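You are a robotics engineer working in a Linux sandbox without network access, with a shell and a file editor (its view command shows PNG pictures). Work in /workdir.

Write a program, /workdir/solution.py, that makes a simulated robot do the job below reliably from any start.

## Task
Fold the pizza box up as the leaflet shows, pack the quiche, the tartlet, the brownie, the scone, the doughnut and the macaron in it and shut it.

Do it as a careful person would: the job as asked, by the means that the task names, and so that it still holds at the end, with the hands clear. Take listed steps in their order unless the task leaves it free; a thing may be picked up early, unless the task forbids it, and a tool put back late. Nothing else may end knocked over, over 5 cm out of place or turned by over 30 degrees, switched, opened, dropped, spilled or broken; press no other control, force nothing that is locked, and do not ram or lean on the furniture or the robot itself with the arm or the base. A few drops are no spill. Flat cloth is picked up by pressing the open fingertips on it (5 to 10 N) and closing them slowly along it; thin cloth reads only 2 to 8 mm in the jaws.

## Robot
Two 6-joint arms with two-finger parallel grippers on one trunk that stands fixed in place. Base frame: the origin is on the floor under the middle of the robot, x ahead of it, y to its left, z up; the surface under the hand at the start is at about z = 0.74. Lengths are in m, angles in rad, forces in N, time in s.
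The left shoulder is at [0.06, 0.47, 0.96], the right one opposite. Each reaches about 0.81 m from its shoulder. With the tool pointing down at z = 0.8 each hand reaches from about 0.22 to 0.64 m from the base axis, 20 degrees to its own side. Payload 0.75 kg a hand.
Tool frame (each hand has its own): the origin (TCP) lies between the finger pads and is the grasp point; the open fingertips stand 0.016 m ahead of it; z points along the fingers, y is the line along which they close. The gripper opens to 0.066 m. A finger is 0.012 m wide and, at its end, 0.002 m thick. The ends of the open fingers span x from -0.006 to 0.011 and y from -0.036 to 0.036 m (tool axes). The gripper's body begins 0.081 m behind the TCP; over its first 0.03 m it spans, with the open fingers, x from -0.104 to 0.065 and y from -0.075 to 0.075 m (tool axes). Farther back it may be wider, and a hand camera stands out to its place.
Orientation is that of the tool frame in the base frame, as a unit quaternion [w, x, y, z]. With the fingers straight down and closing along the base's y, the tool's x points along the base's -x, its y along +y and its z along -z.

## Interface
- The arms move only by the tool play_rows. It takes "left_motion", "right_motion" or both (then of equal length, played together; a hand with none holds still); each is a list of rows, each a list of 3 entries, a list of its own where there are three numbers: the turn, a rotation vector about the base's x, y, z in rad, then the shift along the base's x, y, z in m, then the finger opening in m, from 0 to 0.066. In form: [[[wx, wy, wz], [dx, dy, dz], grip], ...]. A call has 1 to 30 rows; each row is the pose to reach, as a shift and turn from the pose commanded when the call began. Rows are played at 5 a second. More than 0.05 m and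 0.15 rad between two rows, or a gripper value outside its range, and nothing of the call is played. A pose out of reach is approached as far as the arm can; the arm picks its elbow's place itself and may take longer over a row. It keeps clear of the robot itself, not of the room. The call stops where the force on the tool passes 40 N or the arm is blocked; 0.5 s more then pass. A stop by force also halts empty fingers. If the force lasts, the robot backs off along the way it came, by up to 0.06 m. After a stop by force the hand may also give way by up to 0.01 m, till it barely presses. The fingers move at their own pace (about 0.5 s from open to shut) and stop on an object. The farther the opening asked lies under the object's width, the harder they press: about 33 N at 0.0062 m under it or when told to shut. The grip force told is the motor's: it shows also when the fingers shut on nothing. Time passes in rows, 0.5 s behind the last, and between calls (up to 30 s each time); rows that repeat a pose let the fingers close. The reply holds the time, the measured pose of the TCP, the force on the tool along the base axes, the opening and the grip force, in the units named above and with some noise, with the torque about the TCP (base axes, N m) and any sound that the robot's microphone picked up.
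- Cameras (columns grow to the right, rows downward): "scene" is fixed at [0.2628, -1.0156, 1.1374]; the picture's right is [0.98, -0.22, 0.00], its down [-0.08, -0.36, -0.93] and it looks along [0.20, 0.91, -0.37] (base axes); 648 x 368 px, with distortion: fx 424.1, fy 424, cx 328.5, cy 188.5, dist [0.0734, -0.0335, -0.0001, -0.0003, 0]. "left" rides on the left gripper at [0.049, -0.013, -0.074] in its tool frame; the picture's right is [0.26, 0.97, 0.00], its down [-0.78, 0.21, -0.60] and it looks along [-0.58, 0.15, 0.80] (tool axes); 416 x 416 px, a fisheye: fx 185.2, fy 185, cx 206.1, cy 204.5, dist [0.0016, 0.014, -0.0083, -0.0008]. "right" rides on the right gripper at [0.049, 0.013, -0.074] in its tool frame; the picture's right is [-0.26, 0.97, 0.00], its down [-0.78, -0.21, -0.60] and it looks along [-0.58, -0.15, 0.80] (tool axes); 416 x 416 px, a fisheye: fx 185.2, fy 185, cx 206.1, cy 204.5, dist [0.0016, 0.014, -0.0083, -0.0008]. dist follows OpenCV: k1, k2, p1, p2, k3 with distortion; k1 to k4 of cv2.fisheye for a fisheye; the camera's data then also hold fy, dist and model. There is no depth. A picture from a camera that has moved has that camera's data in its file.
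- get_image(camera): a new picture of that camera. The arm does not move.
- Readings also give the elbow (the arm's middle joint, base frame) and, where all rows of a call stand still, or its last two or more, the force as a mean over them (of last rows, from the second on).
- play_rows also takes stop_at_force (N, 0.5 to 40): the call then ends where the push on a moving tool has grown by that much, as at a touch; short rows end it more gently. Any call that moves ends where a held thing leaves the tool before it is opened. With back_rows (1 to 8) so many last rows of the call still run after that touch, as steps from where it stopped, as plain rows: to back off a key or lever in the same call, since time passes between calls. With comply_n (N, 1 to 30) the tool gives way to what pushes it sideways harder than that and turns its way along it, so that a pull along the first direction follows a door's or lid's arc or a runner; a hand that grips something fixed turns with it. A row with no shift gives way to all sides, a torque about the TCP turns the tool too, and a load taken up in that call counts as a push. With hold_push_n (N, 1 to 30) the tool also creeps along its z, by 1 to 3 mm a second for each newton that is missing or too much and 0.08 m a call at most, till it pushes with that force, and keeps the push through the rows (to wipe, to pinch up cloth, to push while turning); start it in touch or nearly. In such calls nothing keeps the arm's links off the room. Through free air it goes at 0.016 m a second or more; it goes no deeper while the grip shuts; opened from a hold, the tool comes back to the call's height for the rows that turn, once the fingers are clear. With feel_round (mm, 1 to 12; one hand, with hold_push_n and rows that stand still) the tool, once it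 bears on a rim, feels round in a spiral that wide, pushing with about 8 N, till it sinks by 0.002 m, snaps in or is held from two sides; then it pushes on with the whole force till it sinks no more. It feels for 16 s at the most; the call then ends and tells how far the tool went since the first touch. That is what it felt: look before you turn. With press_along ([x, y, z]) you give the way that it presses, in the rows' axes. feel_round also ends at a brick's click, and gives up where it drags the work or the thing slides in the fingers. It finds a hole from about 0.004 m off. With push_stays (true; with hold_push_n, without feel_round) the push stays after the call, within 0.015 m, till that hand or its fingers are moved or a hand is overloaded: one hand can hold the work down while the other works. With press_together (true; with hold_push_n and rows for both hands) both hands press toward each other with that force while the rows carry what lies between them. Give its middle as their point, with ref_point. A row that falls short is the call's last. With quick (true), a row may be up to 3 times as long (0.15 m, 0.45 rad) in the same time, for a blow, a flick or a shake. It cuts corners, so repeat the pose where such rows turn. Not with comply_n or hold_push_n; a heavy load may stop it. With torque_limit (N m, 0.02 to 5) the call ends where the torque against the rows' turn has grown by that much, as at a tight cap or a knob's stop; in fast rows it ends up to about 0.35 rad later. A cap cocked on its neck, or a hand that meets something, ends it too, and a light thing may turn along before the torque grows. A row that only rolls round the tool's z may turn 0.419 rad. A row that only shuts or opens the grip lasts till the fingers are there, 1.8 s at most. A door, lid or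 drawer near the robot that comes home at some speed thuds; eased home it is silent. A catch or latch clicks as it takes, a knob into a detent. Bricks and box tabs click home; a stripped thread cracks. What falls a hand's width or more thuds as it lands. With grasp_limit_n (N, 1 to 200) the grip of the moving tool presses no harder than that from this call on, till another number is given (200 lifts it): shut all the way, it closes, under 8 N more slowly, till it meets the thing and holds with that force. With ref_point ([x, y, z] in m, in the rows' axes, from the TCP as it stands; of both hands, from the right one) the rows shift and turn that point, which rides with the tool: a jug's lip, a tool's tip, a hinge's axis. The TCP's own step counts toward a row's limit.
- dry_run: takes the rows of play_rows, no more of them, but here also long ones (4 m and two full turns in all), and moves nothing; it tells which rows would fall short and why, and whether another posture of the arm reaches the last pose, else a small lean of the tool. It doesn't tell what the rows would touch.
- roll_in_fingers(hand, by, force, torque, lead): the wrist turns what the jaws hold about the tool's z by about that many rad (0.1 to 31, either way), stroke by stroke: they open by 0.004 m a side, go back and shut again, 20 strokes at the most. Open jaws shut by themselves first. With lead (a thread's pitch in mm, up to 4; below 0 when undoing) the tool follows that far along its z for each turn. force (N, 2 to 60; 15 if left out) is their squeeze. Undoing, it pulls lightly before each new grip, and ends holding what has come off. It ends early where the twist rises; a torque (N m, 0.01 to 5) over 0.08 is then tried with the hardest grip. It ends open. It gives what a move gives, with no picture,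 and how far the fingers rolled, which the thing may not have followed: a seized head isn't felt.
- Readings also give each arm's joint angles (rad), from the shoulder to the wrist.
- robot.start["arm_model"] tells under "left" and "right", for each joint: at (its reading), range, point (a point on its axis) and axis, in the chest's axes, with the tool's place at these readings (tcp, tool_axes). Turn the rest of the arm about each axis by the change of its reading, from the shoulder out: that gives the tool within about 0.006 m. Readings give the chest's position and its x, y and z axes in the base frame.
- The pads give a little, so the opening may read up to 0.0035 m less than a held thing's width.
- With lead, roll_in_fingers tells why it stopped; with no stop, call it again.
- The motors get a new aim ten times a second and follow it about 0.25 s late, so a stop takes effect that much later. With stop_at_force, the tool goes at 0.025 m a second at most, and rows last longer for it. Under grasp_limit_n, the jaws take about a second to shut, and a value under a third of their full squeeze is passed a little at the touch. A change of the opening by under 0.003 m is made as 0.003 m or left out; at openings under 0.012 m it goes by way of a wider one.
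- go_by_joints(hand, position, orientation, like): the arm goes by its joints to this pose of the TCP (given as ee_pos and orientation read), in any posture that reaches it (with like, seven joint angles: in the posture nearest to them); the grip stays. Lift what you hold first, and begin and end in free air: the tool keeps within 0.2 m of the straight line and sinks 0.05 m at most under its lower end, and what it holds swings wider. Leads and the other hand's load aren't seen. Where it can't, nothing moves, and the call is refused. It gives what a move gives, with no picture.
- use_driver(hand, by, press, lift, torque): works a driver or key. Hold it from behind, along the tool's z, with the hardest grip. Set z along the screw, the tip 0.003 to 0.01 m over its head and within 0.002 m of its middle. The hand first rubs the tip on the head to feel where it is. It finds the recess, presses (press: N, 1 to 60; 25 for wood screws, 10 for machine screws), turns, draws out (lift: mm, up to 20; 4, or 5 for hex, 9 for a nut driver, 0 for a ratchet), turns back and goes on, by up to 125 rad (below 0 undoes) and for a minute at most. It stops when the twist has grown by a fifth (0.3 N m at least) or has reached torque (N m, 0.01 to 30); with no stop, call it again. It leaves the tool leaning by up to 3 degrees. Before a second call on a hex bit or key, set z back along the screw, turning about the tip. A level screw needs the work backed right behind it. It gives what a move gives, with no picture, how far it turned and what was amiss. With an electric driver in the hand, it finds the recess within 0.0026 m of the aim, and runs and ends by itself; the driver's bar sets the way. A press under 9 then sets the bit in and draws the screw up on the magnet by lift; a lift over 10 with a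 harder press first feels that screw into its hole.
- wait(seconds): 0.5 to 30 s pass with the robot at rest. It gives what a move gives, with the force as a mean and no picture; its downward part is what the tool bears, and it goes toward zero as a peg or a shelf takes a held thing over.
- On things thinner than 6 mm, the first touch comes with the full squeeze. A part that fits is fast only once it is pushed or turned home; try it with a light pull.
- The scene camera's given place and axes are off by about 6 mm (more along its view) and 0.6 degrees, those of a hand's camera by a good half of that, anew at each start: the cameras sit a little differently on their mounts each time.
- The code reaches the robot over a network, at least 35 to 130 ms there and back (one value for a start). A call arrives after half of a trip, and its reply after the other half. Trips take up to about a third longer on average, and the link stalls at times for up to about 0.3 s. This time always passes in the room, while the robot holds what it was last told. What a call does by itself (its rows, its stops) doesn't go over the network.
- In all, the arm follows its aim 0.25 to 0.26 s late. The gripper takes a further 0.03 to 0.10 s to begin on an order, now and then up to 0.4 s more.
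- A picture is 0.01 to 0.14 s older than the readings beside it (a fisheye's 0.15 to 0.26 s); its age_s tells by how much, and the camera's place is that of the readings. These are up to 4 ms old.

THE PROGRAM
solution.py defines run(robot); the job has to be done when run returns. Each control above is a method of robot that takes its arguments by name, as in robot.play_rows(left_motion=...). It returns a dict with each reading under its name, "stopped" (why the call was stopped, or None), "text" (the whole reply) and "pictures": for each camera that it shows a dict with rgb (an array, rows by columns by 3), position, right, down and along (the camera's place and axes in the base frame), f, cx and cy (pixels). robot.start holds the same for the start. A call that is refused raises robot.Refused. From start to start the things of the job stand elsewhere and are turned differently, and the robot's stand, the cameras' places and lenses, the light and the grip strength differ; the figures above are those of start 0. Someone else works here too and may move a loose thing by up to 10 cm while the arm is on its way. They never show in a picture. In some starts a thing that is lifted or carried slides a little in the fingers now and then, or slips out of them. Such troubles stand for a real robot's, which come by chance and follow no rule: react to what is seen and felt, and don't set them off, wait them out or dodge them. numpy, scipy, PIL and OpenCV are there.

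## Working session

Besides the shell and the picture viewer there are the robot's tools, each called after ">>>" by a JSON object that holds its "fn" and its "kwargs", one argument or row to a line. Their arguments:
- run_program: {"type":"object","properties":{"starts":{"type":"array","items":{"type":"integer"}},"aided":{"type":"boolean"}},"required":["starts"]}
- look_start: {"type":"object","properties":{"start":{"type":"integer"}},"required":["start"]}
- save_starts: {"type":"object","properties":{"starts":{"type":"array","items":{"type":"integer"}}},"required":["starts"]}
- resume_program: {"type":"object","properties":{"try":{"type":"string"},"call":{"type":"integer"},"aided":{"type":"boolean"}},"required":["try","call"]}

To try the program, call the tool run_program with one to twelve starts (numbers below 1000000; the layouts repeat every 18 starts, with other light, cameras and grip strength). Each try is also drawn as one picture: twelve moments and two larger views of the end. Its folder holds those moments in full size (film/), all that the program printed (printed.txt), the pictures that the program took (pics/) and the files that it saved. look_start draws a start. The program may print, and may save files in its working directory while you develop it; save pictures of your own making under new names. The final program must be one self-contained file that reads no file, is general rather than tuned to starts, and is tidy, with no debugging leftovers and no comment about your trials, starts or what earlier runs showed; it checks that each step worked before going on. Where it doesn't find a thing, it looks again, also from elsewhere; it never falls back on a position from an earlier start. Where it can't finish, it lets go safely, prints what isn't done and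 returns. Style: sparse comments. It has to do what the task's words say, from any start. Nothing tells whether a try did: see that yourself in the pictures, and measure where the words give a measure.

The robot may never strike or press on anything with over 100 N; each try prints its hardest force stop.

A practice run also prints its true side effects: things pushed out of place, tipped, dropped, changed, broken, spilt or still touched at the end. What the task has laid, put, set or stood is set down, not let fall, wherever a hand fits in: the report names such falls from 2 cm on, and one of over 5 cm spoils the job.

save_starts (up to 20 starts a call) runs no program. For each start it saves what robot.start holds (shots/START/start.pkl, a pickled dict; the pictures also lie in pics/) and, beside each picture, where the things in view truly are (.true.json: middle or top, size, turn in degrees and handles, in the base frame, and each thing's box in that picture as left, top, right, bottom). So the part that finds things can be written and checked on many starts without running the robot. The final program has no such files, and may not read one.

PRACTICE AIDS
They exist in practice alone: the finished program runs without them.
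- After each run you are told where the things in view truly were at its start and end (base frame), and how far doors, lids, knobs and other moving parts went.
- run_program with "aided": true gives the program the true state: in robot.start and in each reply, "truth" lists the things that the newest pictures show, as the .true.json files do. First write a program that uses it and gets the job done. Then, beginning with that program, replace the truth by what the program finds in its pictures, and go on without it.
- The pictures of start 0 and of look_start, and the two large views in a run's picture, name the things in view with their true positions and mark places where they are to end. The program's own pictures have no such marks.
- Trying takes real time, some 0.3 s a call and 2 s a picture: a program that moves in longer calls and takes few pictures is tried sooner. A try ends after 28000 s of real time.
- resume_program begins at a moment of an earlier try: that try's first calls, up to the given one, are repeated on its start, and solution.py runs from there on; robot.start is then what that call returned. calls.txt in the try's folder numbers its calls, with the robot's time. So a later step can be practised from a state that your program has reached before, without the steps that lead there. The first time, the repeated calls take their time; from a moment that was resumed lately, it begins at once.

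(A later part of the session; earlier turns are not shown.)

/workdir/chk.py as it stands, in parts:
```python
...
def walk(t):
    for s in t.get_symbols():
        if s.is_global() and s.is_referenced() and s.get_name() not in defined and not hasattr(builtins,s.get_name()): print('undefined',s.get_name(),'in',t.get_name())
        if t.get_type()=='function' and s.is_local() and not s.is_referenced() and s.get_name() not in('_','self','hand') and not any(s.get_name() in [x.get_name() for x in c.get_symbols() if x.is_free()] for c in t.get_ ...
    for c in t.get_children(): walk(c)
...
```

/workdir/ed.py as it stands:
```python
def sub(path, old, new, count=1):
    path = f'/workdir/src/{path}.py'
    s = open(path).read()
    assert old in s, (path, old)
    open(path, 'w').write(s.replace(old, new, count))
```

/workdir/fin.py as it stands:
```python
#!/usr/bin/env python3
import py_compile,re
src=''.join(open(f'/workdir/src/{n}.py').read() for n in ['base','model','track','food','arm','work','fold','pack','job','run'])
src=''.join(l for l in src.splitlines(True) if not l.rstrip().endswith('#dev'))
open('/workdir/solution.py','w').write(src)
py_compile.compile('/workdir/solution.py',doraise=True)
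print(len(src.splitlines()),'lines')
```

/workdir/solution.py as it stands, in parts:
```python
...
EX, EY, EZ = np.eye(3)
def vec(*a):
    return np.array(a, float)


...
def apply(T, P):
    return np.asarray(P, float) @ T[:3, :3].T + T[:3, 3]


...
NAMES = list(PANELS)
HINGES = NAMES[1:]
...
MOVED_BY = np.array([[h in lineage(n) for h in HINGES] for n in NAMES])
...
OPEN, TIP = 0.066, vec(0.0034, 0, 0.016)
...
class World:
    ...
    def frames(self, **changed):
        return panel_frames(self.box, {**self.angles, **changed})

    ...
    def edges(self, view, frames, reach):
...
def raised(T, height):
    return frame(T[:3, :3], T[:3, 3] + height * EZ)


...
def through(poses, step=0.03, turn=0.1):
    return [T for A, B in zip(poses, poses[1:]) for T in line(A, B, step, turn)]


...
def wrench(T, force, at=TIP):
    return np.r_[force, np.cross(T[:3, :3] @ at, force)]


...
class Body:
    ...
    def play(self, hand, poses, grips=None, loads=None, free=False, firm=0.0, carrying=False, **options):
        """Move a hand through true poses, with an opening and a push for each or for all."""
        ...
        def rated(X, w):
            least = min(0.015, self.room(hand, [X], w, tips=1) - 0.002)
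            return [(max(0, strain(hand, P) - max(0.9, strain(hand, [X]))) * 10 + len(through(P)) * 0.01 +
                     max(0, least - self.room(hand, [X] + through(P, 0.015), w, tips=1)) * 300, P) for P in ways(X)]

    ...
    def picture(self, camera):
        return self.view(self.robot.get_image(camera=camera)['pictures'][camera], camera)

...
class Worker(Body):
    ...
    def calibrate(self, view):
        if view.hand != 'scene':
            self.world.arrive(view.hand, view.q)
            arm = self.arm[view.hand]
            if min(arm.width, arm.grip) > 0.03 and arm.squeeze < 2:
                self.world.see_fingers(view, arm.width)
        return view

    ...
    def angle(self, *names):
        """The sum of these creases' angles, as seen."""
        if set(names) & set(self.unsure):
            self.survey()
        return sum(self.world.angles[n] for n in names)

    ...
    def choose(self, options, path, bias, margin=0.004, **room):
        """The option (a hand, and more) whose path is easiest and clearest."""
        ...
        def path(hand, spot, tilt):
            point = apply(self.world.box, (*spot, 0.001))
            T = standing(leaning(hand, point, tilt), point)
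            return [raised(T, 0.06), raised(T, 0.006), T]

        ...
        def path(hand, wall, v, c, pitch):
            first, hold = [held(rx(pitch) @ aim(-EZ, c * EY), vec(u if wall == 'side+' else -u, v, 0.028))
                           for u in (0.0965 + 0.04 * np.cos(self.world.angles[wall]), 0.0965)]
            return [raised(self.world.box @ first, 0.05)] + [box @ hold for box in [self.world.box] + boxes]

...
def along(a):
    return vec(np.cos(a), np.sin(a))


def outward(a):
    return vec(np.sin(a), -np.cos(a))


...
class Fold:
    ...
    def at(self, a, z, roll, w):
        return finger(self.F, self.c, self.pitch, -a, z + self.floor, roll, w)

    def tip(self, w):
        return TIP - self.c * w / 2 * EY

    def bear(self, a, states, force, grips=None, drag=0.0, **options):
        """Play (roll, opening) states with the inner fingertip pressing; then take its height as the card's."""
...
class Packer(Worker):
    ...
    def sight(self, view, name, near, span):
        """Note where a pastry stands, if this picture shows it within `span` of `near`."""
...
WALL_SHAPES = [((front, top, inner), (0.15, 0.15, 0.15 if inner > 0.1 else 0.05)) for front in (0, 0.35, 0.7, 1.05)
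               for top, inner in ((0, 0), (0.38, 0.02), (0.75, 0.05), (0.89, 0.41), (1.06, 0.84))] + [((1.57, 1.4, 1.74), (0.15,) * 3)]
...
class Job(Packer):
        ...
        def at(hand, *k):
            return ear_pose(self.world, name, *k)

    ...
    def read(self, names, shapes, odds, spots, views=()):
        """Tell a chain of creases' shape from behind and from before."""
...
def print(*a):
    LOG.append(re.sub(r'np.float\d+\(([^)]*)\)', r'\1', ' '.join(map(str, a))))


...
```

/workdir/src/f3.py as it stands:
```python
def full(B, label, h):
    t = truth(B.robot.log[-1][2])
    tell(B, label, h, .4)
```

```bash
cd /workdir && cat src/track.py | grep -v '#dev$'
```

```text
MOUNT = {h: frame(Rot.from_matrix([[-s * .2556, -.7758, -.5768], [.9667, -s * .205, -s * .1528],
                                   [0, -.5967, .8024]]).as_matrix(), (.0488, s * .0128, -.0732))
         for h, s in SIGN.items()}
OPEN, TIP = 0.066, vec(0.0034, 0, 0.016)
PLAY = vec(5, 2, 4, 5, 5, 7) * 1e-3
LOCAL = vec(4, 3, 5, 8, 8, 8) * 1e-3
CELL = 0.004
GROUND = np.stack(np.meshgrid(np.arange(0.1, 0.85, CELL), np.arange(-0.8, 0.6, CELL)), -1)
UNMARKED = [NAMES.index(n) for n in WALL]


def sample(image, uv, order=1):
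    uv = uv.astype(np.float32)
    flat = uv.reshape(len(uv), -1, 2)
    return cv2.remap(image, flat[..., 0], flat[..., 1], order).reshape(uv.shape[:-1] + image.shape[2:])


def peak(values, steps):
    j = values[:, 1:-1].argmax(1) + 1
    i = np.arange(len(j))
    a, b, c = values[i, j - 1], values[i, j], values[i, j + 1]
    shift = np.clip(0.5 * (a - c) / np.minimum(a - 2 * b + c, -1e-6), -1, 1)
    return steps[j] + shift * (steps[1] - steps[0]), np.where((b >= a) & (b >= c), b, 0)


def lay(view, C, image, grid, z):
    """An image laid on a level plane, and which of its cells are in sight."""
    points = np.c_[grid.reshape(-1, 2), np.full(grid[..., 0].size, z)]
    uv = view.project(C, points).reshape(grid.shape)
    ahead = (points - C[:3, 3]) @ C[:3, 2] > 0.3 * np.linalg.norm(points - C[:3, 3], axis=1)
    return sample(image, uv), view.clear(uv) & ahead.reshape(grid.shape[:2])


def brownness(view, C, z):
    chroma, seen = lay(view, C, view.chroma, GROUND, z)
    return (np.clip((chroma - 0.09) / 0.05, -1, 1) * seen).astype(np.float32)


def match(clues, turns, near, span):
    """The place and turn at which outlines fit maps of the table best."""
    best, n = (-np.inf,), 125
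    for turn in turns:
        score = np.where(np.abs(GROUND - near).max(2) > span, -np.inf, 0)
        for evidence, outline in clues:
            inside = np.zeros((2 * n + 1, 2 * n + 1), np.float32)
            for shape in outline(turn):
                cv2.fillConvexPoly(inside, np.round(shape / CELL + n).astype(np.int32), 1)
            kernel = 2 * inside - 0.7 * cv2.erode(inside, np.ones((9, 9))) - cv2.dilate(inside, np.ones((9, 9)))
            score = score + cv2.filter2D(evidence, -1, kernel, borderType=cv2.BORDER_CONSTANT)
        best = max(best, (score.max(), *GROUND.reshape(-1, 2)[score.argmax()], turn))
    return best[1:]


class View:
    """A picture, with the arm's readings that go with it."""

    def __init__(self, cam, hand, q=None, way=None, read=None):
        self.cam, self.hand, self.q, self.way, self.read = cam, hand, q, way, read
        rgb = cam['rgb'].astype(np.float32)
        self.rgb = rgb
        bright = rgb.mean(2)
        grey = (bright > 0.5 * np.percentile(bright, 90)) & (rgb.max(2) < 250)
        grey &= np.abs(np.log((rgb[..., 0] + 1) / (rgb[..., 2] + 1))) < 0.27
        grey &= np.abs(np.log((2 * rgb[..., 1] + 1) / (rgb[..., 0] + rgb[..., 2] + 1))) < 0.08
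        white = np.median(rgb[grey] / bright[grey, None], 0) if grey.sum() > 300 else np.ones(3)
        self.rgb = rgb = cv2.GaussianBlur(rgb / white.astype(np.float32), (0, 0), 0.7)
        self.brown = rgb[..., 0] - rgb[..., 2]
        self.bright = rgb.mean(2)
        self.chroma = self.brown / (rgb[..., 0] + rgb[..., 2] + 12)
        self.robot = np.zeros(self.bright.shape, np.uint8)

    def mask(self, C, spheres, mount=None, width=None):
        """Mark the pixels that the robot itself takes up."""
        h, w = self.robot.shape
        y, x = np.indices((h, w))
        sight = rays(self.cam, np.c_[x[2::4, 2::4].ravel(), y[2::4, 2::4].ravel()]) @ C[:3, :3].T
        to = spheres[:, :3] - C[:3, 3]
        hit = (sight @ to.T > np.sqrt(((to**2).sum(1) - (spheres[:, 3] + 0.008)**2).clip(1e-6))).any(1)
        self.robot = cv2.resize(hit.reshape(x[2::4, 2::4].shape).astype(np.uint8), (w, h), interpolation=cv2.INTER_NEAREST)
        if mount is not None:
            for s in (-1, 1):
                points = [(x0 + dx * t, s * (width / 2 + dy), .016 - t) for t in np.linspace(0, .06, 7)
                          for x0, dx in ((.0083, .2), (-.0015, -.35)) for dy in (-.09 * t * (dx < 0), .002 + .45 * t)]
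                cv2.fillConvexPoly(self.robot, cv2.convexHull(self.project(mount, np.array(points)).round().astype(np.int32)), 1)
            self.robot[(y > 0.62 * h) & (self.bright < 105) & (self.chroma < 0.075)] = 1
            self.robot = cv2.dilate(self.robot, np.ones((9, 9)))
            self.robot[np.hypot(x - self.cam['cx'], y - self.cam['cy']) > 195] = 1
        self.robot[[0, -1]] = self.robot[:, [0, -1]] = 1
        return self

    def clear(self, uv):
        h, w = self.robot.shape
        inside = (uv > 0).all(-1) & (uv[..., 0] < w - 1) & (uv[..., 1] < h - 1)
        return inside & (sample(self.robot, uv, 0) == 0)

    def project(self, C, points):
        return pixels(self.cam, (points - C[:3, 3]) @ C[:3, :3])

    def normals(self, C, points, along, out):
        """Pixels, the edges' outward normals in the picture, and pixels per metre of a shift."""
        uv = self.project(C, points)
        J = np.stack([(self.project(C, points + e * 1e-4) - uv) / 1e-4 for e in np.eye(3)], 2)
        t = np.einsum('nij,nj->ni', J, along)
        n = np.c_[-t[:, 1], t[:, 0]] / (np.linalg.norm(t, axis=1)[:, None] + 1e-9)
        grad = np.einsum('ni,nij->nj', n, J)
        flip = np.where((grad * out).sum(1) < 0, -1, 1)[:, None]
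        return uv, n * flip, grad * flip, t

    def profile(self, image, uv, n, t, steps):
        spread = t[:, None, None] * vec(-0.0016, 0, 0.0016)[:, None]
        return sample(image, uv[:, None, None] + steps[:, None, None] * n[:, None, None] + spread).mean(2)


class World:
    """Kalman filter over the box's pose, its creases, and the errors of both arms and their cameras."""

    def __init__(self):
        sizes = [('box', vec(.1, .1, .5)), ('angles', np.full(len(HINGES), 1e-3)), ('scene', vec(.008, .008, .008, .005, .005, .008))]
        for h in HANDS:
            sizes += [(h + 'offset', vec(.03, .012, .02, .05, .05, .05)), (h + 'local', LOCAL), (h + 'play', PLAY / 2),
                      (h + 'mount', vec(.004, .004, .004, .003, .003, .005))]
        ends = np.cumsum([len(s) for _, s in sizes])
        self.at = {name: np.arange(e - len(s), e) for (name, s), e in zip(sizes, ends)}
        self.x = np.zeros(ends[-1])
        self.P = np.diag(np.concatenate([s for _, s in sizes])**2)
        self.anchor = {h: np.zeros(6) for h in HANDS}
        for h in HANDS:
            self.x[self.at[h + 'play']] = PLAY

    def get(self, name):
        return self.x[self.at[name]]

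    @property
    def box(self):
        x, y, yaw = self.get('box')
        return frame(rz(yaw), (x, y, TABLE + CARD / 2))

    @property
    def angles(self):
        return dict(zip(HINGES, self.get('angles')))

    def frames(self, **changed):
        return panel_frames(self.box, {**self.angles, **changed})

    def forget(self, index, value, spread):
        self.x[index] = value
        self.P[index, :] = self.P[:, index] = 0
        self.P[index, index] = np.square(spread)

    def set_angle(self, name, value, spread=0.15):
        self.forget(self.at['angles'][HINGES.index(name)], value, spread)

    def loosen(self, shift=0.003, turn=0.015):
        i, j = self.at['box'], self.at['angles']
        self.P[i, i] += vec(shift, shift, turn)**2
        self.P[j, j] += (np.abs(self.x[j]) > 0.05) * 0.015**2

    def crease(self, name, s=0.0):
        """A frame on a crease, s from its middle: x toward the panel that hangs on it, z up from the other."""
        parent, at, way, _ = PANELS[name]
        x = vec(*way, 0)
        return self.frames()[parent] @ frame(np.array([x, np.cross(EZ, x), EZ]).T, vec(*at, 0) + s * np.abs(np.cross(x, EZ)))

    def shadows(self, eye, z, turn):
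        """The panels' outlines as they lie on the plane z when seen from `eye`, with the box turned so."""
        frames = panel_frames(frame(rz(turn), self.box[:3, 3]), self.angles)
        corners = [apply(frames[n], np.c_[PANELS[n][3], np.zeros(len(PANELS[n][3]))]) for n in NAMES]
        return [eye[:2] + (c - eye)[:, :2] * ((eye[2] - z) / (eye[2] - c[:, 2:]).clip(0.05)) for c in corners]

    def memory(self, hand, q):
        return np.exp(-np.linalg.norm((q - self.anchor[hand]) * [1, 1, 1, .5, .5, .3]) / 0.7)

    def error(self, hand, q, way):
        """True joint angles less those read."""
        return self.get(hand + 'offset') + self.get(hand + 'local') * self.memory(hand, q) - self.get(hand + 'play') * way

    def tool(self, hand, q, way, read):
        return fk(hand, q + self.error(hand, q, way)) @ inv(fk(hand, q)) @ read

    def arrive(self, hand, q):
        a, i = self.memory(hand, q), self.at[hand + 'local']
        self.x[i] *= a
        self.P[i, :] *= a
        self.P[:, i] *= a
        self.P[i, i] += (1 - a * a) * LOCAL**2 + 0.0007**2
        self.anchor[hand] = q

    def mount(self, hand):
        m = self.get(hand + 'mount')
        return MOUNT[hand] @ frame(rotv(m[:3]), m[3:])

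    def camera(self, view):
        if view.hand == 'scene':
            m = self.get('scene')
            return camera_frame(view.cam) @ frame(rotv(m[:3]), m[3:])
        return self.tool(view.hand, view.q, view.way, view.read) @ self.mount(view.hand)

    def arm_rows(self, H, hand, q, way, points, grad):
        """How a measurement grad . point changes with the joint errors, for points that ride on the hand."""
        _, on, axes = chain(hand, q + self.error(hand, q, way))
        lever = np.stack([(np.cross(a, points - p) * grad).sum(1) for p, a in zip(on, axes)], 1)
        H[:, self.at[hand + 'offset']] = H[:, self.at[hand + 'local']] = lever
        H[:, self.at[hand + 'play']] = -lever * way

    def camera_rows(self, view, C, points, grad):
        H = np.zeros((len(points), len(self.x)))
        if view.hand != 'scene':
            self.arm_rows(H, view.hand, view.q, view.way, points, -grad)
        i = self.at['scene' if view.hand == 'scene' else view.hand + 'mount']
        H[:, i] = -np.c_[np.cross(points - C[:3, 3], grad) @ C[:3, :3], grad @ C[:3, :3]]
        return H

    def update(self, measure, rounds):
        """Iterated robust update; measure(k) gives residuals, their rows and their spread."""
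        x0, info = self.x.copy(), np.linalg.inv(self.P)
        for k in range(rounds):
            r, H, sigma, scale = measure(k)
            step = np.zeros(len(x0))
            for _ in range(4):
                w = 1 / sigma**2 / (1 + ((r - H @ step) / scale)**2)
                A = info + H.T @ (H * w[:, None])
                step = np.linalg.solve(A, H.T @ (w * r) - info @ (self.x - x0))
            self.x = self.x + step
        self.P = np.linalg.inv(A)

    def marks(self, view, frames, faint=False):
        """The outlines and creases that this picture should show."""
        C = self.camera(view)
        eye = C[:3, 3]
        panel, kind, hinge = np.tile([MARK_PANEL, MARK_KIND, MARK_HINGE], 2)
        T = np.array([frames[n] for n in NAMES])[panel]
        side = np.repeat([1, -1], len(MARK_AT))
        face, out = T[:, :3, 2] * side[:, None], np.einsum('nij,nj->ni', T[:, :3, :3], np.tile(MARK_OUT, (2, 1)))
        points = np.einsum('nij,nj->ni', T[:, :3, :3], np.tile(MARK_AT, (2, 1))) + T[:, :3, 3] + face * CARD / 2
        far = np.linalg.norm(points - eye, axis=1)
        sight = (points - eye) / far[:, None]
        shows, rim = -(sight * face).sum(1), -(sight * out).sum(1)
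        lying = (points[:, 2] < TABLE + 2 * CARD) & (np.abs(face[:, 2]) > 0.99)
        bend = np.array([0] + [np.arccos(min(1, frames[h][:3, 2] @ frames[PANELS[h][0]][:3, 2])) for h in HINGES])[hinge]
        crease = (kind == FOLD) & (bend < 0.1) & (panel == hinge) & (side > 0) & ~np.isin(hinge, UNMARKED)
        ok = np.where(lying | crease, shows > 0.12, (shows > 0) != (rim > 0)) & (sight @ C[:3, 2] > 0.3)
        ok &= (kind != FOLD) | crease | (bend > 0.5) & ((side < 0) | lying)
        panel, kind, face, out, points, far, sight, rim, lying, crease = [
            a[ok] for a in (panel, kind, face, out, points, far, sight, rim, lying, crease)]
        uv, n, grad, t = view.normals(C, points, np.cross(face, out), out + face * ~(lying | crease)[:, None])
        ok = view.clear(uv) & (first_hit(frames, eye, sight, panel) > far - 0.005) & (np.linalg.norm(t, axis=1) > 60)
        free = np.isinf(first_hit(frames, eye, rays(view.cam, uv + 2.5 * n) @ C[:3, :3].T, panel))
        ok &= (kind == HOLE) | crease | free | (kind == CUT) & (faint | lying & (rim > 0.4))
        return C, [a[ok] for a in (panel, points, uv, n, grad, t, crease, free)]

    def edges(self, view, frames, reach):
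        C, (panel, points, uv, n, grad, t, crease, _) = self.marks(view, frames)
        if len(uv) < 3:
            return np.zeros(0), np.zeros((0, len(self.x))), np.zeros(0, bool), panel[:0], crease[:0]
        H = self.camera_rows(view, C, points, grad)
        H[:, self.at['box']] = np.c_[grad[:, :2], np.cross(points - self.box[:3, 3], grad)[:, 2]]
        for k, name in enumerate(HINGES):
            _, at, way, _ = PANELS[name]
            axis = frames[name][:3, :3] @ np.cross(vec(*way, 0), EZ)
            H[:, self.at['angles'][k]] = MOVED_BY[panel, k] * (np.cross(axis, points - apply(frames[name], vec(*at, 0))) * grad).sum(1)
        radius = np.clip(2 + 2.5 * np.sqrt(((H @ self.P) * H).sum(1)), 2.5, reach)
        steps = np.arange(-np.ceil(radius.max()) - 4.5, np.ceil(radius.max()) + 4.6, 0.5)
        brown = view.profile(view.brown, uv, n, t, steps)
        bright = view.profile(view.bright, uv, n, t, steps)
        drop = (brown[:, 7:-9] - brown[:, 9:-7]) / (0.5 * brown[:, 4:-12].clip(0) + 25)
        dip = (0.5 * (bright[:, :-16] + bright[:, 16:]) + np.minimum(bright[:, :-16], bright[:, 16:])) / 1.5
        dip = (dip * 0.75 - bright[:, 8:-8]) / (bright[:, 8:-8] + 20) * 4
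        steps = steps[8:-8]
        strength = np.where(crease[:, None], dip, drop) * (1 - 0.4 * (steps / radius[:, None])**2)
        r, best = peak(np.where(np.abs(steps) <= radius[:, None] + 0.5, strength, 0), steps)
        found = (best > 0.09) & view.clear(uv + r[:, None] * n) & ~(crease & (radius > 6))
        return r, H, found, panel, crease

    def see(self, view, reach=20, unsure=()):
        """Refine everything from a picture, leaving out the panels that hang on the creases `unsure`."""
        reaches = [reach]
        while reaches[-1] > 3:
            reaches.append(max(3, reaches[-1] * 0.6))
        reaches.append(3)
        steady = ~MOVED_BY[:, [HINGES.index(n) for n in unsure]].any(1)

        def measure(k):
            r, H, found, panel, crease = self.edges(view, self.frames(), reaches[k])
            found &= steady[panel]
            return r[found], H[found], np.where(crease[found], 1.8, 1.2), max(0.6, reaches[k] / 5)

        self.update(measure, len(reaches))

    def surprise(self, x, P):
        """How unlikely it is that the arms' and cameras' errors have changed so much from the state x."""
        i = np.concatenate([k for name, k in self.at.items() if name not in ('box', 'angles') and 'mount' not in name])
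        change = (self.x - x)[i]
        return change @ np.linalg.solve(P[np.ix_(i, i)], change)

    def agreement(self, view):
        """The share of the expected edges that lie where they should."""
        r, _, found, _, crease = self.edges(view, self.frames(), 3)
        return (found & ~crease & (np.abs(r) < 1.5)).sum() / ((~crease).sum() + 8)

    def tally(self, view):
        """For each panel, how many edge points should show and how many do."""
        r, _, found, panel, crease = self.edges(view, self.frames(), 3)
        return [dict(zip(NAMES, np.bincount(panel[k & ~crease], minlength=len(NAMES)))) for k in (True, found & (np.abs(r) < 1.5))]

    def doubtful(self, view):
        """The creases of panels that are in view but not where they are thought to be."""
        shown, met = self.tally(view)
        lost = [name for name in NAMES if shown[name] >= 12 and met[name] < 0.25 * shown[name]]
        return {c for name in lost for c in lineage(name) if self.angles[c] > 0.05}

    def search(self, view, guesses):
        """Try the creases `guesses` (name: angle, spread) at all likely angles; tells which of them the picture settles."""
        names = list(guesses)
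        mean, spread = np.array(list(guesses.values())).T
        ways = list(np.eye(len(names)))
        ways += [ways[i] - ways[j] for j, n in enumerate(names) for i, m in enumerate(names) if PANELS[n][0] == m]
        scores, ears = {}, np.isin(names, EARS)
        low, high = np.where(ears, -0.9, np.maximum(-0.05, mean - 3 * spread)), mean + np.minimum(3 * spread, 0.35)

        def rate(angles):
            key = tuple(np.round(angles, 3))
            if key not in scores:
                odds = np.minimum(0.5 * ((angles - mean) / spread)**2, np.where(ears, 3, np.inf))
                scores[key] = self.likeness(view, self.frames(**dict(zip(names, angles)))) - odds.sum()
            return scores[key]

        best = mean
        for way in ways * min(2, len(names)):
            trials = [best + way * k * 0.06 for k in range(-42, 31)]
            best = max((a for a in trials if ((low <= a) & (a <= high)).all()), key=rate, default=best)
        for name, angle, s in zip(names, best, spread):
            self.set_angle(name, angle, min(s, 0.05))
        lead = [min(rate(best) - rate(best + k * way) for k in (-.48, -.36, -.24, .24, .36, .48)) for way in ways[:len(names)]]
        return [name for name, by in zip(names, lead) if by > 3]

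    def fit(self, view, guesses, span=0.0):
        """Fit the box, which may seem `span` off its place, to a picture; tells how well, and which guesses it settles."""
        settled = []
        for name, (angle, _) in guesses.items():
            self.set_angle(name, angle, 0.01)
        if span:
            self.pull(view, self.locate([view], span))
        if guesses:
            spread = self.P.copy()
            self.see(view, unsure=guesses)
            self.P = spread
            settled = self.search(view, guesses)
        self.see(view, 7 if guesses else 20)
        return self.agreement(view), settled

    def fit_shapes(self, views, names, shapes, odds):
        """Fit creases from each shape (their angles and spreads) and keep the likeliest; tells how well."""
        x, P, fits = self.x, self.P, []
        for angles, spreads in shapes:
            self.x, self.P = x.copy(), P.copy()
            for name, angle, spread in zip(names, angles, spreads):
                self.set_angle(name, angle, spread)
            for view in views:
                self.see(view, 25)
            score = sum(self.likeness(v, self.frames()) for v in views)
            fits.append((score + odds(*[self.angles[n] for n in names]), self.x, self.P))
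        _, self.x, self.P = max(fits, key=lambda k: k[0])
        return np.mean([self.agreement(v) for v in views])

    def pull(self, view, seems):
        """Share out between the box and the camera that the box seems to be at `seems`."""
        local = vec((.1, .1, 0), (-.1, .1, 0), (.1, -.2, 0), (-.1, -.2, 0)).repeat(2, 0)
        grad, spread = np.tile(np.eye(3)[:2], (4, 1)), self.P.copy()
        seen = apply(inv(self.camera(view)) @ frame(rz(seems[2]), (*seems[:2], TABLE)), local)

        def measure(_):
            C, points = self.camera(view), apply(self.box, local)
            H = self.camera_rows(view, C, points, grad)
            H[:, self.at['box']] = np.c_[grad[:, :2], np.cross(points - self.box[:3, 3], grad)[:, 2]]
            return ((apply(C, seen) - points) * grad).sum(1), H, 0.006, 1.0

        self.update(measure, 2)
        self.P = spread

    def locate(self, views, span):
        """Find the box roughly from its brown outline, within `span` of where it was."""
        x, y, yaw = self.get('box')

        def outline(eye, turn):
            return [shape - (x, y) for shape in self.shadows(eye, TABLE, turn)]

        clues = [(brownness(v, self.camera(v), TABLE), partial(outline, self.camera(v)[:3, 3])) for v in views]
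        turns = yaw + np.arange(-span, span + 1e-6, 0.01) * 4
        return match(clues, turns, (x, y), span)

    def likeness(self, view, frames, slack=1.5):
        """How well the picture bears out the edges that it would show with the panels so."""
        _, (_, _, uv, n, _, t, crease, free) = self.marks(view, frames, True)
        if len(uv) < 3:
            return 0.0
        steps = np.arange(-slack - 1, slack + 1.1, 0.5)
        brown, bright = [view.profile(image, uv, n, t, steps) for image in (view.brown, view.bright)]
        drop = ((brown[:, :-4] - brown[:, 4:]) / (0.5 * brown[:, :-4].clip(0) + 25)).max(1)
        step = np.abs(np.log((bright[:, :-4] + 15) / (bright[:, 4:] + 15))).max(1)
        score = np.where(free, np.clip(drop / 0.3, 0, 1) - 0.5, 0.7 * (np.clip(step / 0.2, 0, 1) - 0.5))
        spacing, apart = np.linalg.norm(t, axis=1) * 0.005, uv - uv[:, None]
        across, by = [np.abs((apart * way[:, None]).sum(2)) for way in (n, n[:, ::-1] * (1, -1))]
        sharing = ((across < 3) & (by < np.maximum(spacing, 3)[:, None] / 2)).sum(1)
        return (score / sharing)[~crease].sum()

    def see_fingers(self, view, width):
        """Find where the camera sits on its hand from the outline of the fingertips."""
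        points, along, out = [], [], []
        for s in (-1, 1):
            a, b = vec(.0083, s * width / 2, .016), vec(-.0015, s * width / 2, .016)
            points += [a + (b - a) * t for t in (.2, .35, .5, .65, .8)]
            along, out = along + [EX] * 5, out + [EZ] * 5
            for t in np.linspace(.002, .026, 7):
                d, e = vec(.2046, s * .4148, -1), vec(-.35, s * .0945, -1)
                points += [a + d * t + vec(0, s * .0021, 0), b + e * t]
                along, out = along + [d, e], out + [EX, -EX]
        points, along, out = np.array(points), np.array(along), np.array(out)
        edge = np.tile([0] * 5 + [1, 2] * 7, 2) + np.repeat([0, 3], 19)
        i, image = self.at[view.hand + 'mount'], view.bright + 1.5 * view.brown.clip(0)
        level = np.log(image + 20)
        C = self.mount(view.hand)
        n = view.normals(C, points, along, out)[1]

        def rate(shifts):
            moved = apply(inv(C), points) - (shifts - self.x[i[3:]])[:, None]
            at = pixels(view.cam, moved.reshape(-1, 3)).reshape(len(shifts), -1, 2)
            contrast = (sample(level, at + 1.5 * n) - sample(level, at - 1.5 * n)).clip(-0.1, 0.35)
            edges = np.array([contrast[:, edge == k].mean(1) for k in range(6)])
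            return (edges.min(0) + edges.mean(0)) / 2

        score, first = rate(self.x[None, i[3:]])[0], self.P[i[3], i[3]] > 0.002**2
        if first or score < 0.26:
            grid = np.linspace(-0.009, 0.009, 31)
            shifts = np.stack(np.meshgrid(grid, grid, 1.6 * grid), -1).reshape(-1, 3)
            scores = rate(shifts)
            if scores.max() > (0.25 if first else max(0.22, score + 0.1)):
                self.forget(i[3:], shifts[scores.argmax()], 0.0019)
            elif first or score < 0.15:
                return

        def measure(k):
            C = self.mount(view.hand)
            uv, n, grad, t = view.normals(C, points, along, out)
            H = np.zeros((len(points), len(self.x)))
            H[:, i] = -np.c_[np.cross(points - C[:3, 3], grad) @ C[:3, :3], grad @ C[:3, :3]]
            steps = np.arange(-3.5, 3.6, 0.5)
            v = view.profile(image, uv, n, t * 0.5, steps)
            r, best = peak(v[:, 2:] - v[:, :-2], steps[1:-1])
            return r[best > 10], H[best > 10], 1.0, 3.0 if k == 0 else 0.7

        self.update(measure, 4)
```

```bash
cd /workdir && ./fin.py && python3 chk.py | head -40; awk 'length>135 {print FILENAME": "FNR": "length}' solution.py; grep -n "tell(\|looked(\|spotted(\|truth" solution.py; python3 -m pyflakes solution.py 2>&1 | head; grep -n "#" solution.py
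```

```text
2145 lines
unused local .0 in genexpr
unused local width in mask
unused local s in mask
unused local eye in shadows
unused local z in shadows
unused local frames in shadows
unused local points in arm_rows
unused local grad in arm_rows
unused local ok in marks
unused local panel in tally
unused local crease in tally
unused local shown in doubtful
unused local met in doubtful
unused local .0 in genexpr
unused local .0 in genexpr
unused local .0 in genexpr
unused local outline in locate
unused local steps in likeness
unused local apart in likeness
unused local contrast in rate
unused local hue in find_pastry
unused local kernel in share
unused local step in through
unused local turn in through
unused local width in balls
unused local grip in play
unused local A in send
unused local .0 in genexpr
unused local skip in room
unused local tips in room
unused local least in rated
unused local .0 in genexpr
unused local point in vantages
unused local distance in vantages
unused local lean in vantages
unused local .0 in genexpr
unused local leave in obstruct
unused local ring in obstruct
unused local .0 in genexpr
unused local cost in choose
solution.py: 774: 139
solution.py: 1039: 136
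solution.py: 1289: 140
solution.py: 1302: 137
solution.py: 1403: 142
solution.py: 1429: 137
solution.py: 1704: 139
solution.py: 1710: 136
python3.13: No module named pyflakes
172:# The box's own frame: x toward its left side, y toward its front, z up from the middle of the card.
736:# Colours as (log red/green, log green/blue).
739:# Radius, height, the colours of the middle and those of the rim.
925:            # Friction gives no help to a joint that yields to a heavy load.
1426:        # While the edge sticks to the outer pad, the hand has to roll along with it.
1468:        # A side that is nipped flat bends its ears outward.
1474:                # The more the hand rolls, the more its own press shuts the jaws.
1505:            # So near the crease a fingertip can stick; standing it up while low levers it out.
1748:# The back wall's and the lid's angles, the upper fingertip's distance from their crease, the hand's tilt and its opening.
1881:        # The pads' friction holds the inner wall up, so they drag down, twist and ease.
```

```bash
cd /workdir && cat > chk2.py <<'E'
import ast,re,collections
src=open('/workdir/solution.py').read()
t=ast.parse(src)
loads=collections.Counter()
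for n in ast.walk(t):
    if isinstance(n,ast.Name) and isinstance(n.ctx,ast.Load): loads[n.id]+=1
    if isinstance(n,ast.Attribute) and isinstance(n.ctx,ast.Load): loads['.'+n.attr]+=1
for n in t.body:
    if isinstance(n,(ast.FunctionDef,ast.ClassDef)) and not loads[n.name] and n.name!='run': print('unused',n.name)
    if isinstance(n,ast.Assign):
        for m in ast.walk(n.targets[0]):
            if isinstance(m,ast.Name) and not loads[m.id]: print('unused const',m.id)
    if isinstance(n,ast.ClassDef):
        for f in n.body:
            if isinstance(f,ast.FunctionDef) and not loads['.'+f.name] and f.name!='__init__': print('unused method',f.name)
for n in ast.walk(t):
    if isinstance(n,ast.Attribute) and isinstance(n.ctx,ast.Store) and not loads['.'+n.attr]: print('unused attr',n.attr)
    if isinstance(n,ast.FunctionDef):
        L={m.id for m in ast.walk(n) if isinstance(m,ast.Name) and isinstance(m.ctx,ast.Load)}
        S={m.id for m in ast.walk(n) if isinstance(m,ast.Name) and isinstance(m.ctx,ast.Store)}
        for a in n.args.args:
            if a.arg not in L and a.arg not in('self','_'): print('unused arg',n.name,a.arg,n.lineno)
        for s in S-L-{'_'}: print('unused local',n.name,s,n.lineno)
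names=collections.Counter(n.name for n in t.body if isinstance(n,(ast.FunctionDef,ast.ClassDef)))
print([k for k,v in names.items() if v>1])
E
python3 chk2.py; awk 'length>130 {print FNR": "$0}' solution.py
```

```text
unused local choose cost 1254
unused arg path hand 1336
unused arg setting hand 1691
unused arg taking hand 1695
unused arg at hand 1780
unused arg path hand 1813
unused arg path hand 1870
unused arg path hand 1911
unused arg at hand 1978
unused arg at hand 2005
unused arg path hand 2035
unused arg odds flap 2105
unused attr force
[]
398:         sizes = [('box', vec(.1, .1, .5)), ('angles', np.full(len(HINGES), 1e-3)), ('scene', vec(.008, .008, .008, .005, .005, .008))]
540:             H[:, self.at['angles'][k]] = MOVED_BY[panel, k] * (np.cross(axis, points - apply(frames[name], vec(*at, 0))) * grad).sum(1)
583:         return [dict(zip(NAMES, np.bincount(panel[k & ~crease], minlength=len(NAMES)))) for k in (True, found & (np.abs(r) < 1.5))]
774:         met, shown = [cv2.filter2D(k.astype(np.float32), -1, kernel / kernel.sum(), borderType=cv2.BORDER_CONSTANT) for k in (where, seen)]
1039:         pairs = sorted(((a + b, out, back) for a, out in rated(arm.goal, arm.width) for b, back in rated(T, width)), key=lambda k: k[0])
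1289:         how = self.choose(product([hand], spots, np.arange(0, 0.81, 0.1)), path, lambda *k: abs(k[2] - 0.3) + crowded(path(*k)[2]), width=0)
1302:         """See that the box is between two x, at y but `room` short of the board, and turned to `heading` if it has a wall to turn it by.
1403:         loads = [wrench(T, -f * EZ - drag * self.F[:3, 0], self.tip(w)) for T, f, w in zip(poses, np.broadcast_to(force, len(poses)), widths)]
1429:         stuck = np.maximum.accumulate(np.arctan2(edges[:, 1], edges[:, 0]) - np.arcsin((up / np.linalg.norm(edges, axis=1)).clip(-1, 1)))
1484:             self.bear(a, states, press + effort * (last < 0.8), grips, 10 * (self.flat and last < 1.2), grasp_limit_n=float(squeeze))
1514:     return 0.05 * along(front) + 0.007 * along(front + top) + r * along(front + top + inner) + 0.0015 * outward(front + top + inner)
1704:         to = self.choose(product(['left'], (0, 0.15, 0.3), tilts), setting, lambda hand, spin, tilt: spin + 0.3 * tilt, width=wide, tips=0)
1710:         if not self.sight(self.calibrate(self.picture('left')), name, point, 0.0) or np.linalg.norm(self.food[name][0] - point) > 0.025:
1747:                for top, inner in ((0, 0), (0.38, 0.02), (0.75, 0.05), (0.89, 0.41), (1.06, 0.84))] + [((1.57, 1.4, 1.74), (0.15,) * 3)]
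1750:          (1.55, 0.2, 0.005, 1.2, 0), (1.57, 0.35, 0.056, 1.15, OPEN), (1.57, 0.93, 0.06, 0.78, OPEN), (1.57, 1.13, 0.06, 0.65, OPEN)]
1818:         _, c, pitch = how = self.choose(product(['left'], (-1, 1), np.arange(-0.6, 0.61, 0.1)), path, lambda *k: abs(k[2]), margin=-1)
2049:         self.play('left', through([self.arm['left'].goal, raised(self.arm['left'].goal, 0.06), raised(T, 0.025), T]), w, free=True)
2122:             return f'folding the {name}', lambda: self.angle(name) > least - 0.04 * self.touch_ups[name], partial(action, name), 16
```

```bash
cd /workdir && for f in job work fold arm track food pack base model; do cp src/$f.py src/${f}_v6.py; done && cat > /tmp/e1.py <<'E'
import sys
sys.path.insert(0,'/workdir')
from ed import sub
sub('base','import re\n','''"""Folds the pizza box, packs the six pastries in it and shuts it.

A model of the blank is fitted to the cameras' pictures before and after every move, together with the errors of both
arms. Each step has a test, and is done again till the pictures show that it holds.
"""
import re
''')
sub('base','import numpy as np\nimport cv2\n','import cv2\nimport numpy as np\n')
sub('arm',"reply[self.hand + '_wrist_force']))\n","reply[self.hand + '_wrist_force']))  #dev\n")
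sub('track',"""        sizes = [('box', vec(.1, .1, .5)), ('angles', np.full(len(HINGES), 1e-3)), ('scene', vec(.008, .008, .008, .005, .005, .008))]
""","""        sizes = [('box', vec(.1, .1, .5)), ('angles', np.full(len(HINGES), 1e-3)),
                 ('scene', vec(.008, .008, .008, .005, .005, .008))]
""")
sub('track',"""            H[:, self.at['angles'][k]] = MOVED_BY[panel, k] * (np.cross(axis, points - apply(frames[name], vec(*at, 0))) * grad).sum(1)
""","""            swing = np.cross(axis, points - apply(frames[name], vec(*at, 0)))
            H[:, self.at['angles'][k]] = MOVED_BY[panel, k] * (swing * grad).sum(1)
""")
sub('track',"""        return [dict(zip(NAMES, np.bincount(panel[k & ~crease], minlength=len(NAMES)))) for k in (True, found & (np.abs(r) < 1.5))]
""","""        met = found & (np.abs(r) < 1.5)
        return [dict(zip(NAMES, np.bincount(panel[k & ~crease], minlength=len(NAMES)))) for k in (True, met)]
""")
sub('food',"""        met, shown = [cv2.filter2D(k.astype(np.float32), -1, kernel / kernel.sum(), borderType=cv2.BORDER_CONSTANT) for k in (where, seen)]
""","""        met, shown = [cv2.filter2D(k.astype(np.float32), -1, kernel / kernel.sum(), borderType=cv2.BORDER_CONSTANT)
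                      for k in (where, seen)]
""")
sub('arm',"""        pairs = sorted(((a + b, out, back) for a, out in rated(arm.goal, arm.width) for b, back in rated(T, width)), key=lambda k: k[0])
        best = (np.inf,)
        for base, out, back in pairs:
""","""        pairs = [(a + b, out, back) for a, out in rated(arm.goal, arm.width) for b, back in rated(T, width)]
        best = (np.inf,)
        for base, out, back in sorted(pairs, key=lambda k: k[0]):
""")
sub('work',"""        how = self.choose(product([hand], spots, np.arange(0, 0.81, 0.1)), path, lambda *k: abs(k[2] - 0.3) + crowded(path(*k)[2]), width=0)
""","""        how = self.choose(product([hand], spots, np.arange(0, 0.81, 0.1)), path,
                          lambda *k: abs(k[2] - 0.3) + crowded(path(*k)[2]), width=0)
""")
sub('work','''        """See that the box is between two x, at y but `room` short of the board, and turned to `heading` if it has a wall to turn it by.

        Tells how often it was moved.
''','''        """See that the box is between two x, and at y but `room` short of the board; tells how often it was moved.

        Once it has a wall to be held by, it is also turned to `heading`.
''')
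sub('work',"        cost, _, option, poses = min(rated)\n","        _, _, option, poses = min(rated)\n")
sub('work',"f'cost {cost:.2f} strain","f'cost {min(rated)[0]:.2f} strain")
sub('fold',"""        loads = [wrench(T, -f * EZ - drag * self.F[:3, 0], self.tip(w)) for T, f, w in zip(poses, np.broadcast_to(force, len(poses)), widths)]
""","""        loads = [wrench(T, -f * EZ - drag * self.F[:3, 0], self.tip(w))
                 for T, f, w in zip(poses, np.broadcast_to(force, len(poses)), widths)]
""")
sub('fold',"""        stuck = np.maximum.accumulate(np.arctan2(edges[:, 1], edges[:, 0]) - np.arcsin((up / np.linalg.norm(edges, axis=1)).clip(-1, 1)))
""","""        rolls = np.arctan2(edges[:, 1], edges[:, 0]) - np.arcsin((up / np.linalg.norm(edges, axis=1)).clip(-1, 1))
        stuck = np.maximum.accumulate(rolls)
""")
sub('fold',"""            self.bear(a, states, press + effort * (last < 0.8), grips, 10 * (self.flat and last < 1.2), grasp_limit_n=float(squeeze))
""","""            drag = 10 * (self.flat and last < 1.2)
            self.bear(a, states, press + effort * (last < 0.8), grips, drag, grasp_limit_n=float(squeeze))
""")
sub('fold',"""    return 0.05 * along(front) + 0.007 * along(front + top) + r * along(front + top + inner) + 0.0015 * outward(front + top + inner)
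""","""    a = front + top + inner
    return 0.05 * along(front) + 0.007 * along(front + top) + r * along(a) + 0.0015 * outward(a)
""")
sub('pack',"""        to = self.choose(product(['left'], (0, 0.15, 0.3), tilts), setting, lambda hand, spin, tilt: spin + 0.3 * tilt, width=wide, tips=0)
""","""        to = self.choose(product(['left'], (0, 0.15, 0.3), tilts), setting,
                         lambda hand, spin, tilt: spin + 0.3 * tilt, width=wide, tips=0)
""")
sub('pack',"""        if not self.sight(self.calibrate(self.picture('left')), name, point, 0.0) or np.linalg.norm(self.food[name][0] - point) > 0.025:
""","""        seen = self.sight(self.calibrate(self.picture('left')), name, point, 0.0)
        if not seen or np.linalg.norm(self.food[name][0] - point) > 0.025:
""")
sub('job',"""               for top, inner in ((0, 0), (0.38, 0.02), (0.75, 0.05), (0.89, 0.41), (1.06, 0.84))] + [((1.57, 1.4, 1.74), (0.15,) * 3)]
""","""               for top, inner in ((0, 0), (0.38, 0.02), (0.75, 0.05), (0.89, 0.41), (1.06, 0.84))]
WALL_SHAPES += [((1.57, 1.4, 1.74), (0.15,) * 3)]
""")
sub('job',"""SWEEP = [(0.3, 0.2, 0.165, 1.05, 0), (1.0, 0.2, 0.15, 1.05, 0), (1.1, 0.2, 0.06, 1.1, 0), (1.25, 0.2, 0.005, 1.15, 0),
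         (1.55, 0.2, 0.005, 1.2, 0), (1.57, 0.35, 0.056, 1.15, OPEN), (1.57, 0.93, 0.06, 0.78, OPEN), (1.57, 1.13, 0.06, 0.65, OPEN)]
""","""SWEEP = [(0.3, 0.2, 0.165, 1.05, 0), (1.0, 0.2, 0.15, 1.05, 0), (1.1, 0.2, 0.06, 1.1, 0),
         (1.25, 0.2, 0.005, 1.15, 0), (1.55, 0.2, 0.005, 1.2, 0),
         (1.57, 0.35, 0.056, 1.15, OPEN), (1.57, 0.93, 0.06, 0.78, OPEN), (1.57, 1.13, 0.06, 0.65, OPEN)]
""")
sub('job',"""        _, c, pitch = how = self.choose(product(['left'], (-1, 1), np.arange(-0.6, 0.61, 0.1)), path, lambda *k: abs(k[2]), margin=-1)
""","""        how = self.choose(product(['left'], (-1, 1), np.arange(-0.6, 0.61, 0.1)), path, lambda *k: abs(k[2]), margin=-1)
        _, c, pitch = how
""")
sub('job',"""        self.play('left', through([self.arm['left'].goal, raised(self.arm['left'].goal, 0.06), raised(T, 0.025), T]), w, free=True)
""","""        here = self.arm['left'].goal
        self.play('left', through([here, raised(here, 0.06), raised(T, 0.025), T]), w, free=True)
""")
sub('job',"""            return f'folding the {name}', lambda: self.angle(name) > least - 0.04 * self.touch_ups[name], partial(action, name), 16
""","""            def done():
                return self.angle(name) > least - 0.04 * self.touch_ups[name]

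            return f'folding the {name}', done, partial(action, name), 16
""")
sub('job',"class Job(Packer):\n",'class Job(Packer):\n    """The steps of the job, each with its test."""\n\n')
sub('arm',"class Body:\n",'class Body:\n    """Both arms: moves, ways round obstacles, and pictures."""\n\n')
E
python3 /tmp/e1.py && ./fin.py && python3 chk2.py; awk 'length>130 {print FNR": "$0}' solution.py; cat ed.py; cat src/dev.py
```

```text
2171 lines
unused arg path hand 1347
unused arg setting hand 1706
unused arg taking hand 1710
unused arg at hand 1801
unused arg path hand 1834
unused arg path hand 1892
unused arg path hand 1933
unused arg at hand 2000
unused arg at hand 2027
unused arg path hand 2057
unused arg odds flap 2128
[]
def sub(path, old, new, count=1):
    path = f'/workdir/src/{path}.py'
    s = open(path).read()
    assert old in s, (path, old)
    open(path, 'w').write(s.replace(old, new, count))


TRUE = {'side+': 'left side', 'side-': 'right side', 'front ear+': 'left front ear', 'front ear-': 'right front ear',
        'back ear+': 'left back ear', 'back ear-': 'right back ear', 'wing+': 'left lid wing', 'wing-': 'right lid wing',
        'front': 'front wall', 'top': 'wall top', 'inner': 'inner wall', 'back': 'back wall', 'lid': 'lid', 'flap': 'lid flap'}
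SHORT = {k: k.replace('front ear', 'fe').replace('back ear', 'be').replace('side', 's').replace('wing', 'w') for k in TRUE}
SEEN, LOG = {}, []
import builtins as _bi


def print(*a):
    LOG.append(re.sub(r'np.float\d+\(([^)]*)\)', r'\1', ' '.join(map(str, a))))


def truth(reply):
    return {t['name']: t for t in reply.get('truth', [])}


def tell(B, label, hand=None, least=1.5):
    reply = B.robot.log[-1][2]
    t = truth(reply)
    s = f'{B.robot.count} {label}:'
    for k, n in TRUE.items():
        a = t.get('pizza box ' + n)
        if a and abs(a['now'] - SEEN.get(k, 0)) > least:
            s += f" {SHORT[k]}={a['now']:.0f}"
            SEEN[k] = a['now']
    if 'pizza box' in t:
        b = t['pizza box']
        p = vec(*np.multiply(b['centre'], 1e3), wrap(np.radians(b['yaw'] - 180)) * 57.3, b['tilt'])
        if np.abs(p - SEEN.get('box', 0)).max() > 2.5:
            s += " box(%.0f,%.0f,%.0f,%.0f,t%.0f)" % tuple(p)
            SEEN['box'] = p
    for h in ([hand] if isinstance(hand, str) else hand or []):
        a = B.arm[h]
        p = (apply(a.pose, TIP) - apply(a.goal, TIP)) @ B.world.box[:3, :3] * 1e3
        s += f" {h[0]}({p[0]:.0f},{p[1]:.0f},{p[2]:.0f}) w{a.width*1e3:.0f} g{a.squeeze:.0f} F({a.force[0]:.0f},{a.force[1]:.0f},{a.force[2]:.0f})"
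    s += ''.join(f' <{k}: {v}>' for k, v in reply.items() if 'hear' in k)
    print(s)


def looked(B, view, tried, settled):
    t, W = truth(B.robot.log[-1][2]), B.world
    s = f'look {view.hand[0]} ' + ' '.join(f'{a:.2f}/{n}' for a, n in tried) + (' LOST' if settled is None else '')
    if 'pizza box' in t:
        b = t['pizza box']
        s += ' e(%.0f,%.0f,%.0f)' % tuple((W.get('box') - [*b['centre'][:2], wrap(np.radians(b['yaw'] - 180))]) * [1e3, 1e3, 57.3])
    else:
        s += ' at(%.0f,%.0f,%.0f)' % tuple(W.get('box') * [1e3, 1e3, 57.3])
    for k, n in TRUE.items():
        a, est = t.get('pizza box ' + n), np.degrees(W.angles[k])
        if k in B.unsure or a and abs(a['now'] - est) > 5:
            s += f' [{SHORT[k]}~{est:.0f}' + (f' lead {W.leads.get(k, -1):.0f}' if k in B.unsure else '') + (' !' if a and abs(a['now'] - est) > 5 else '') + ']'
    tell(B, s)


def begin(robot, cls):
    now = vec(*robot.start['left_ee_pos'], *robot.start['right_ee_pos'])
    B = thaw(cls, robot, RESUME[min(RESUME, key=lambda k: np.abs(now - k).sum())]) if RESUME else cls(robot)
    robot.B = B
    return B


def run(robot):
    import traceback, time
    np.set_printoptions(precision=4, suppress=True, linewidth=170)
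    robot = Logged(robot)
    t0 = time.process_time()
    try:
        job(robot)
    except Exception:
        print(traceback.format_exc())
    finally:
        robot.save()
        open('log.txt', 'w').write('\n'.join(LOG) + '\n')
        _bi.print(f'{robot.count} calls, cpu {time.process_time() - t0:.0f}', *[k for k in LOG if not k[0].isdigit() and not k.startswith('  chose')][-4:], sep='\n')


def spotted(B, name, found):
    t = truth(B.robot.log[-1][2]).get(name)
    s = f'{B.robot.count} see {name} {found[0]:.2f} ({found[1][0]*1e3:.0f},{found[1][1]*1e3:.0f},{found[1][2]*1e3:.0f})'
    if t:
        s += ' e(%.0f,%.0f) z%.0f tilt%.0f' % (*((found[1] - t['centre'])[:2] * 1e3), t['centre'][2] * 1e3, t['tilt'])
        if name == 'brownie':
            s += ' turn e%.0f' % (np.degrees(wrap(4 * (found[2] - np.radians(t['yaw'])))) / 4)
    print(s)
```

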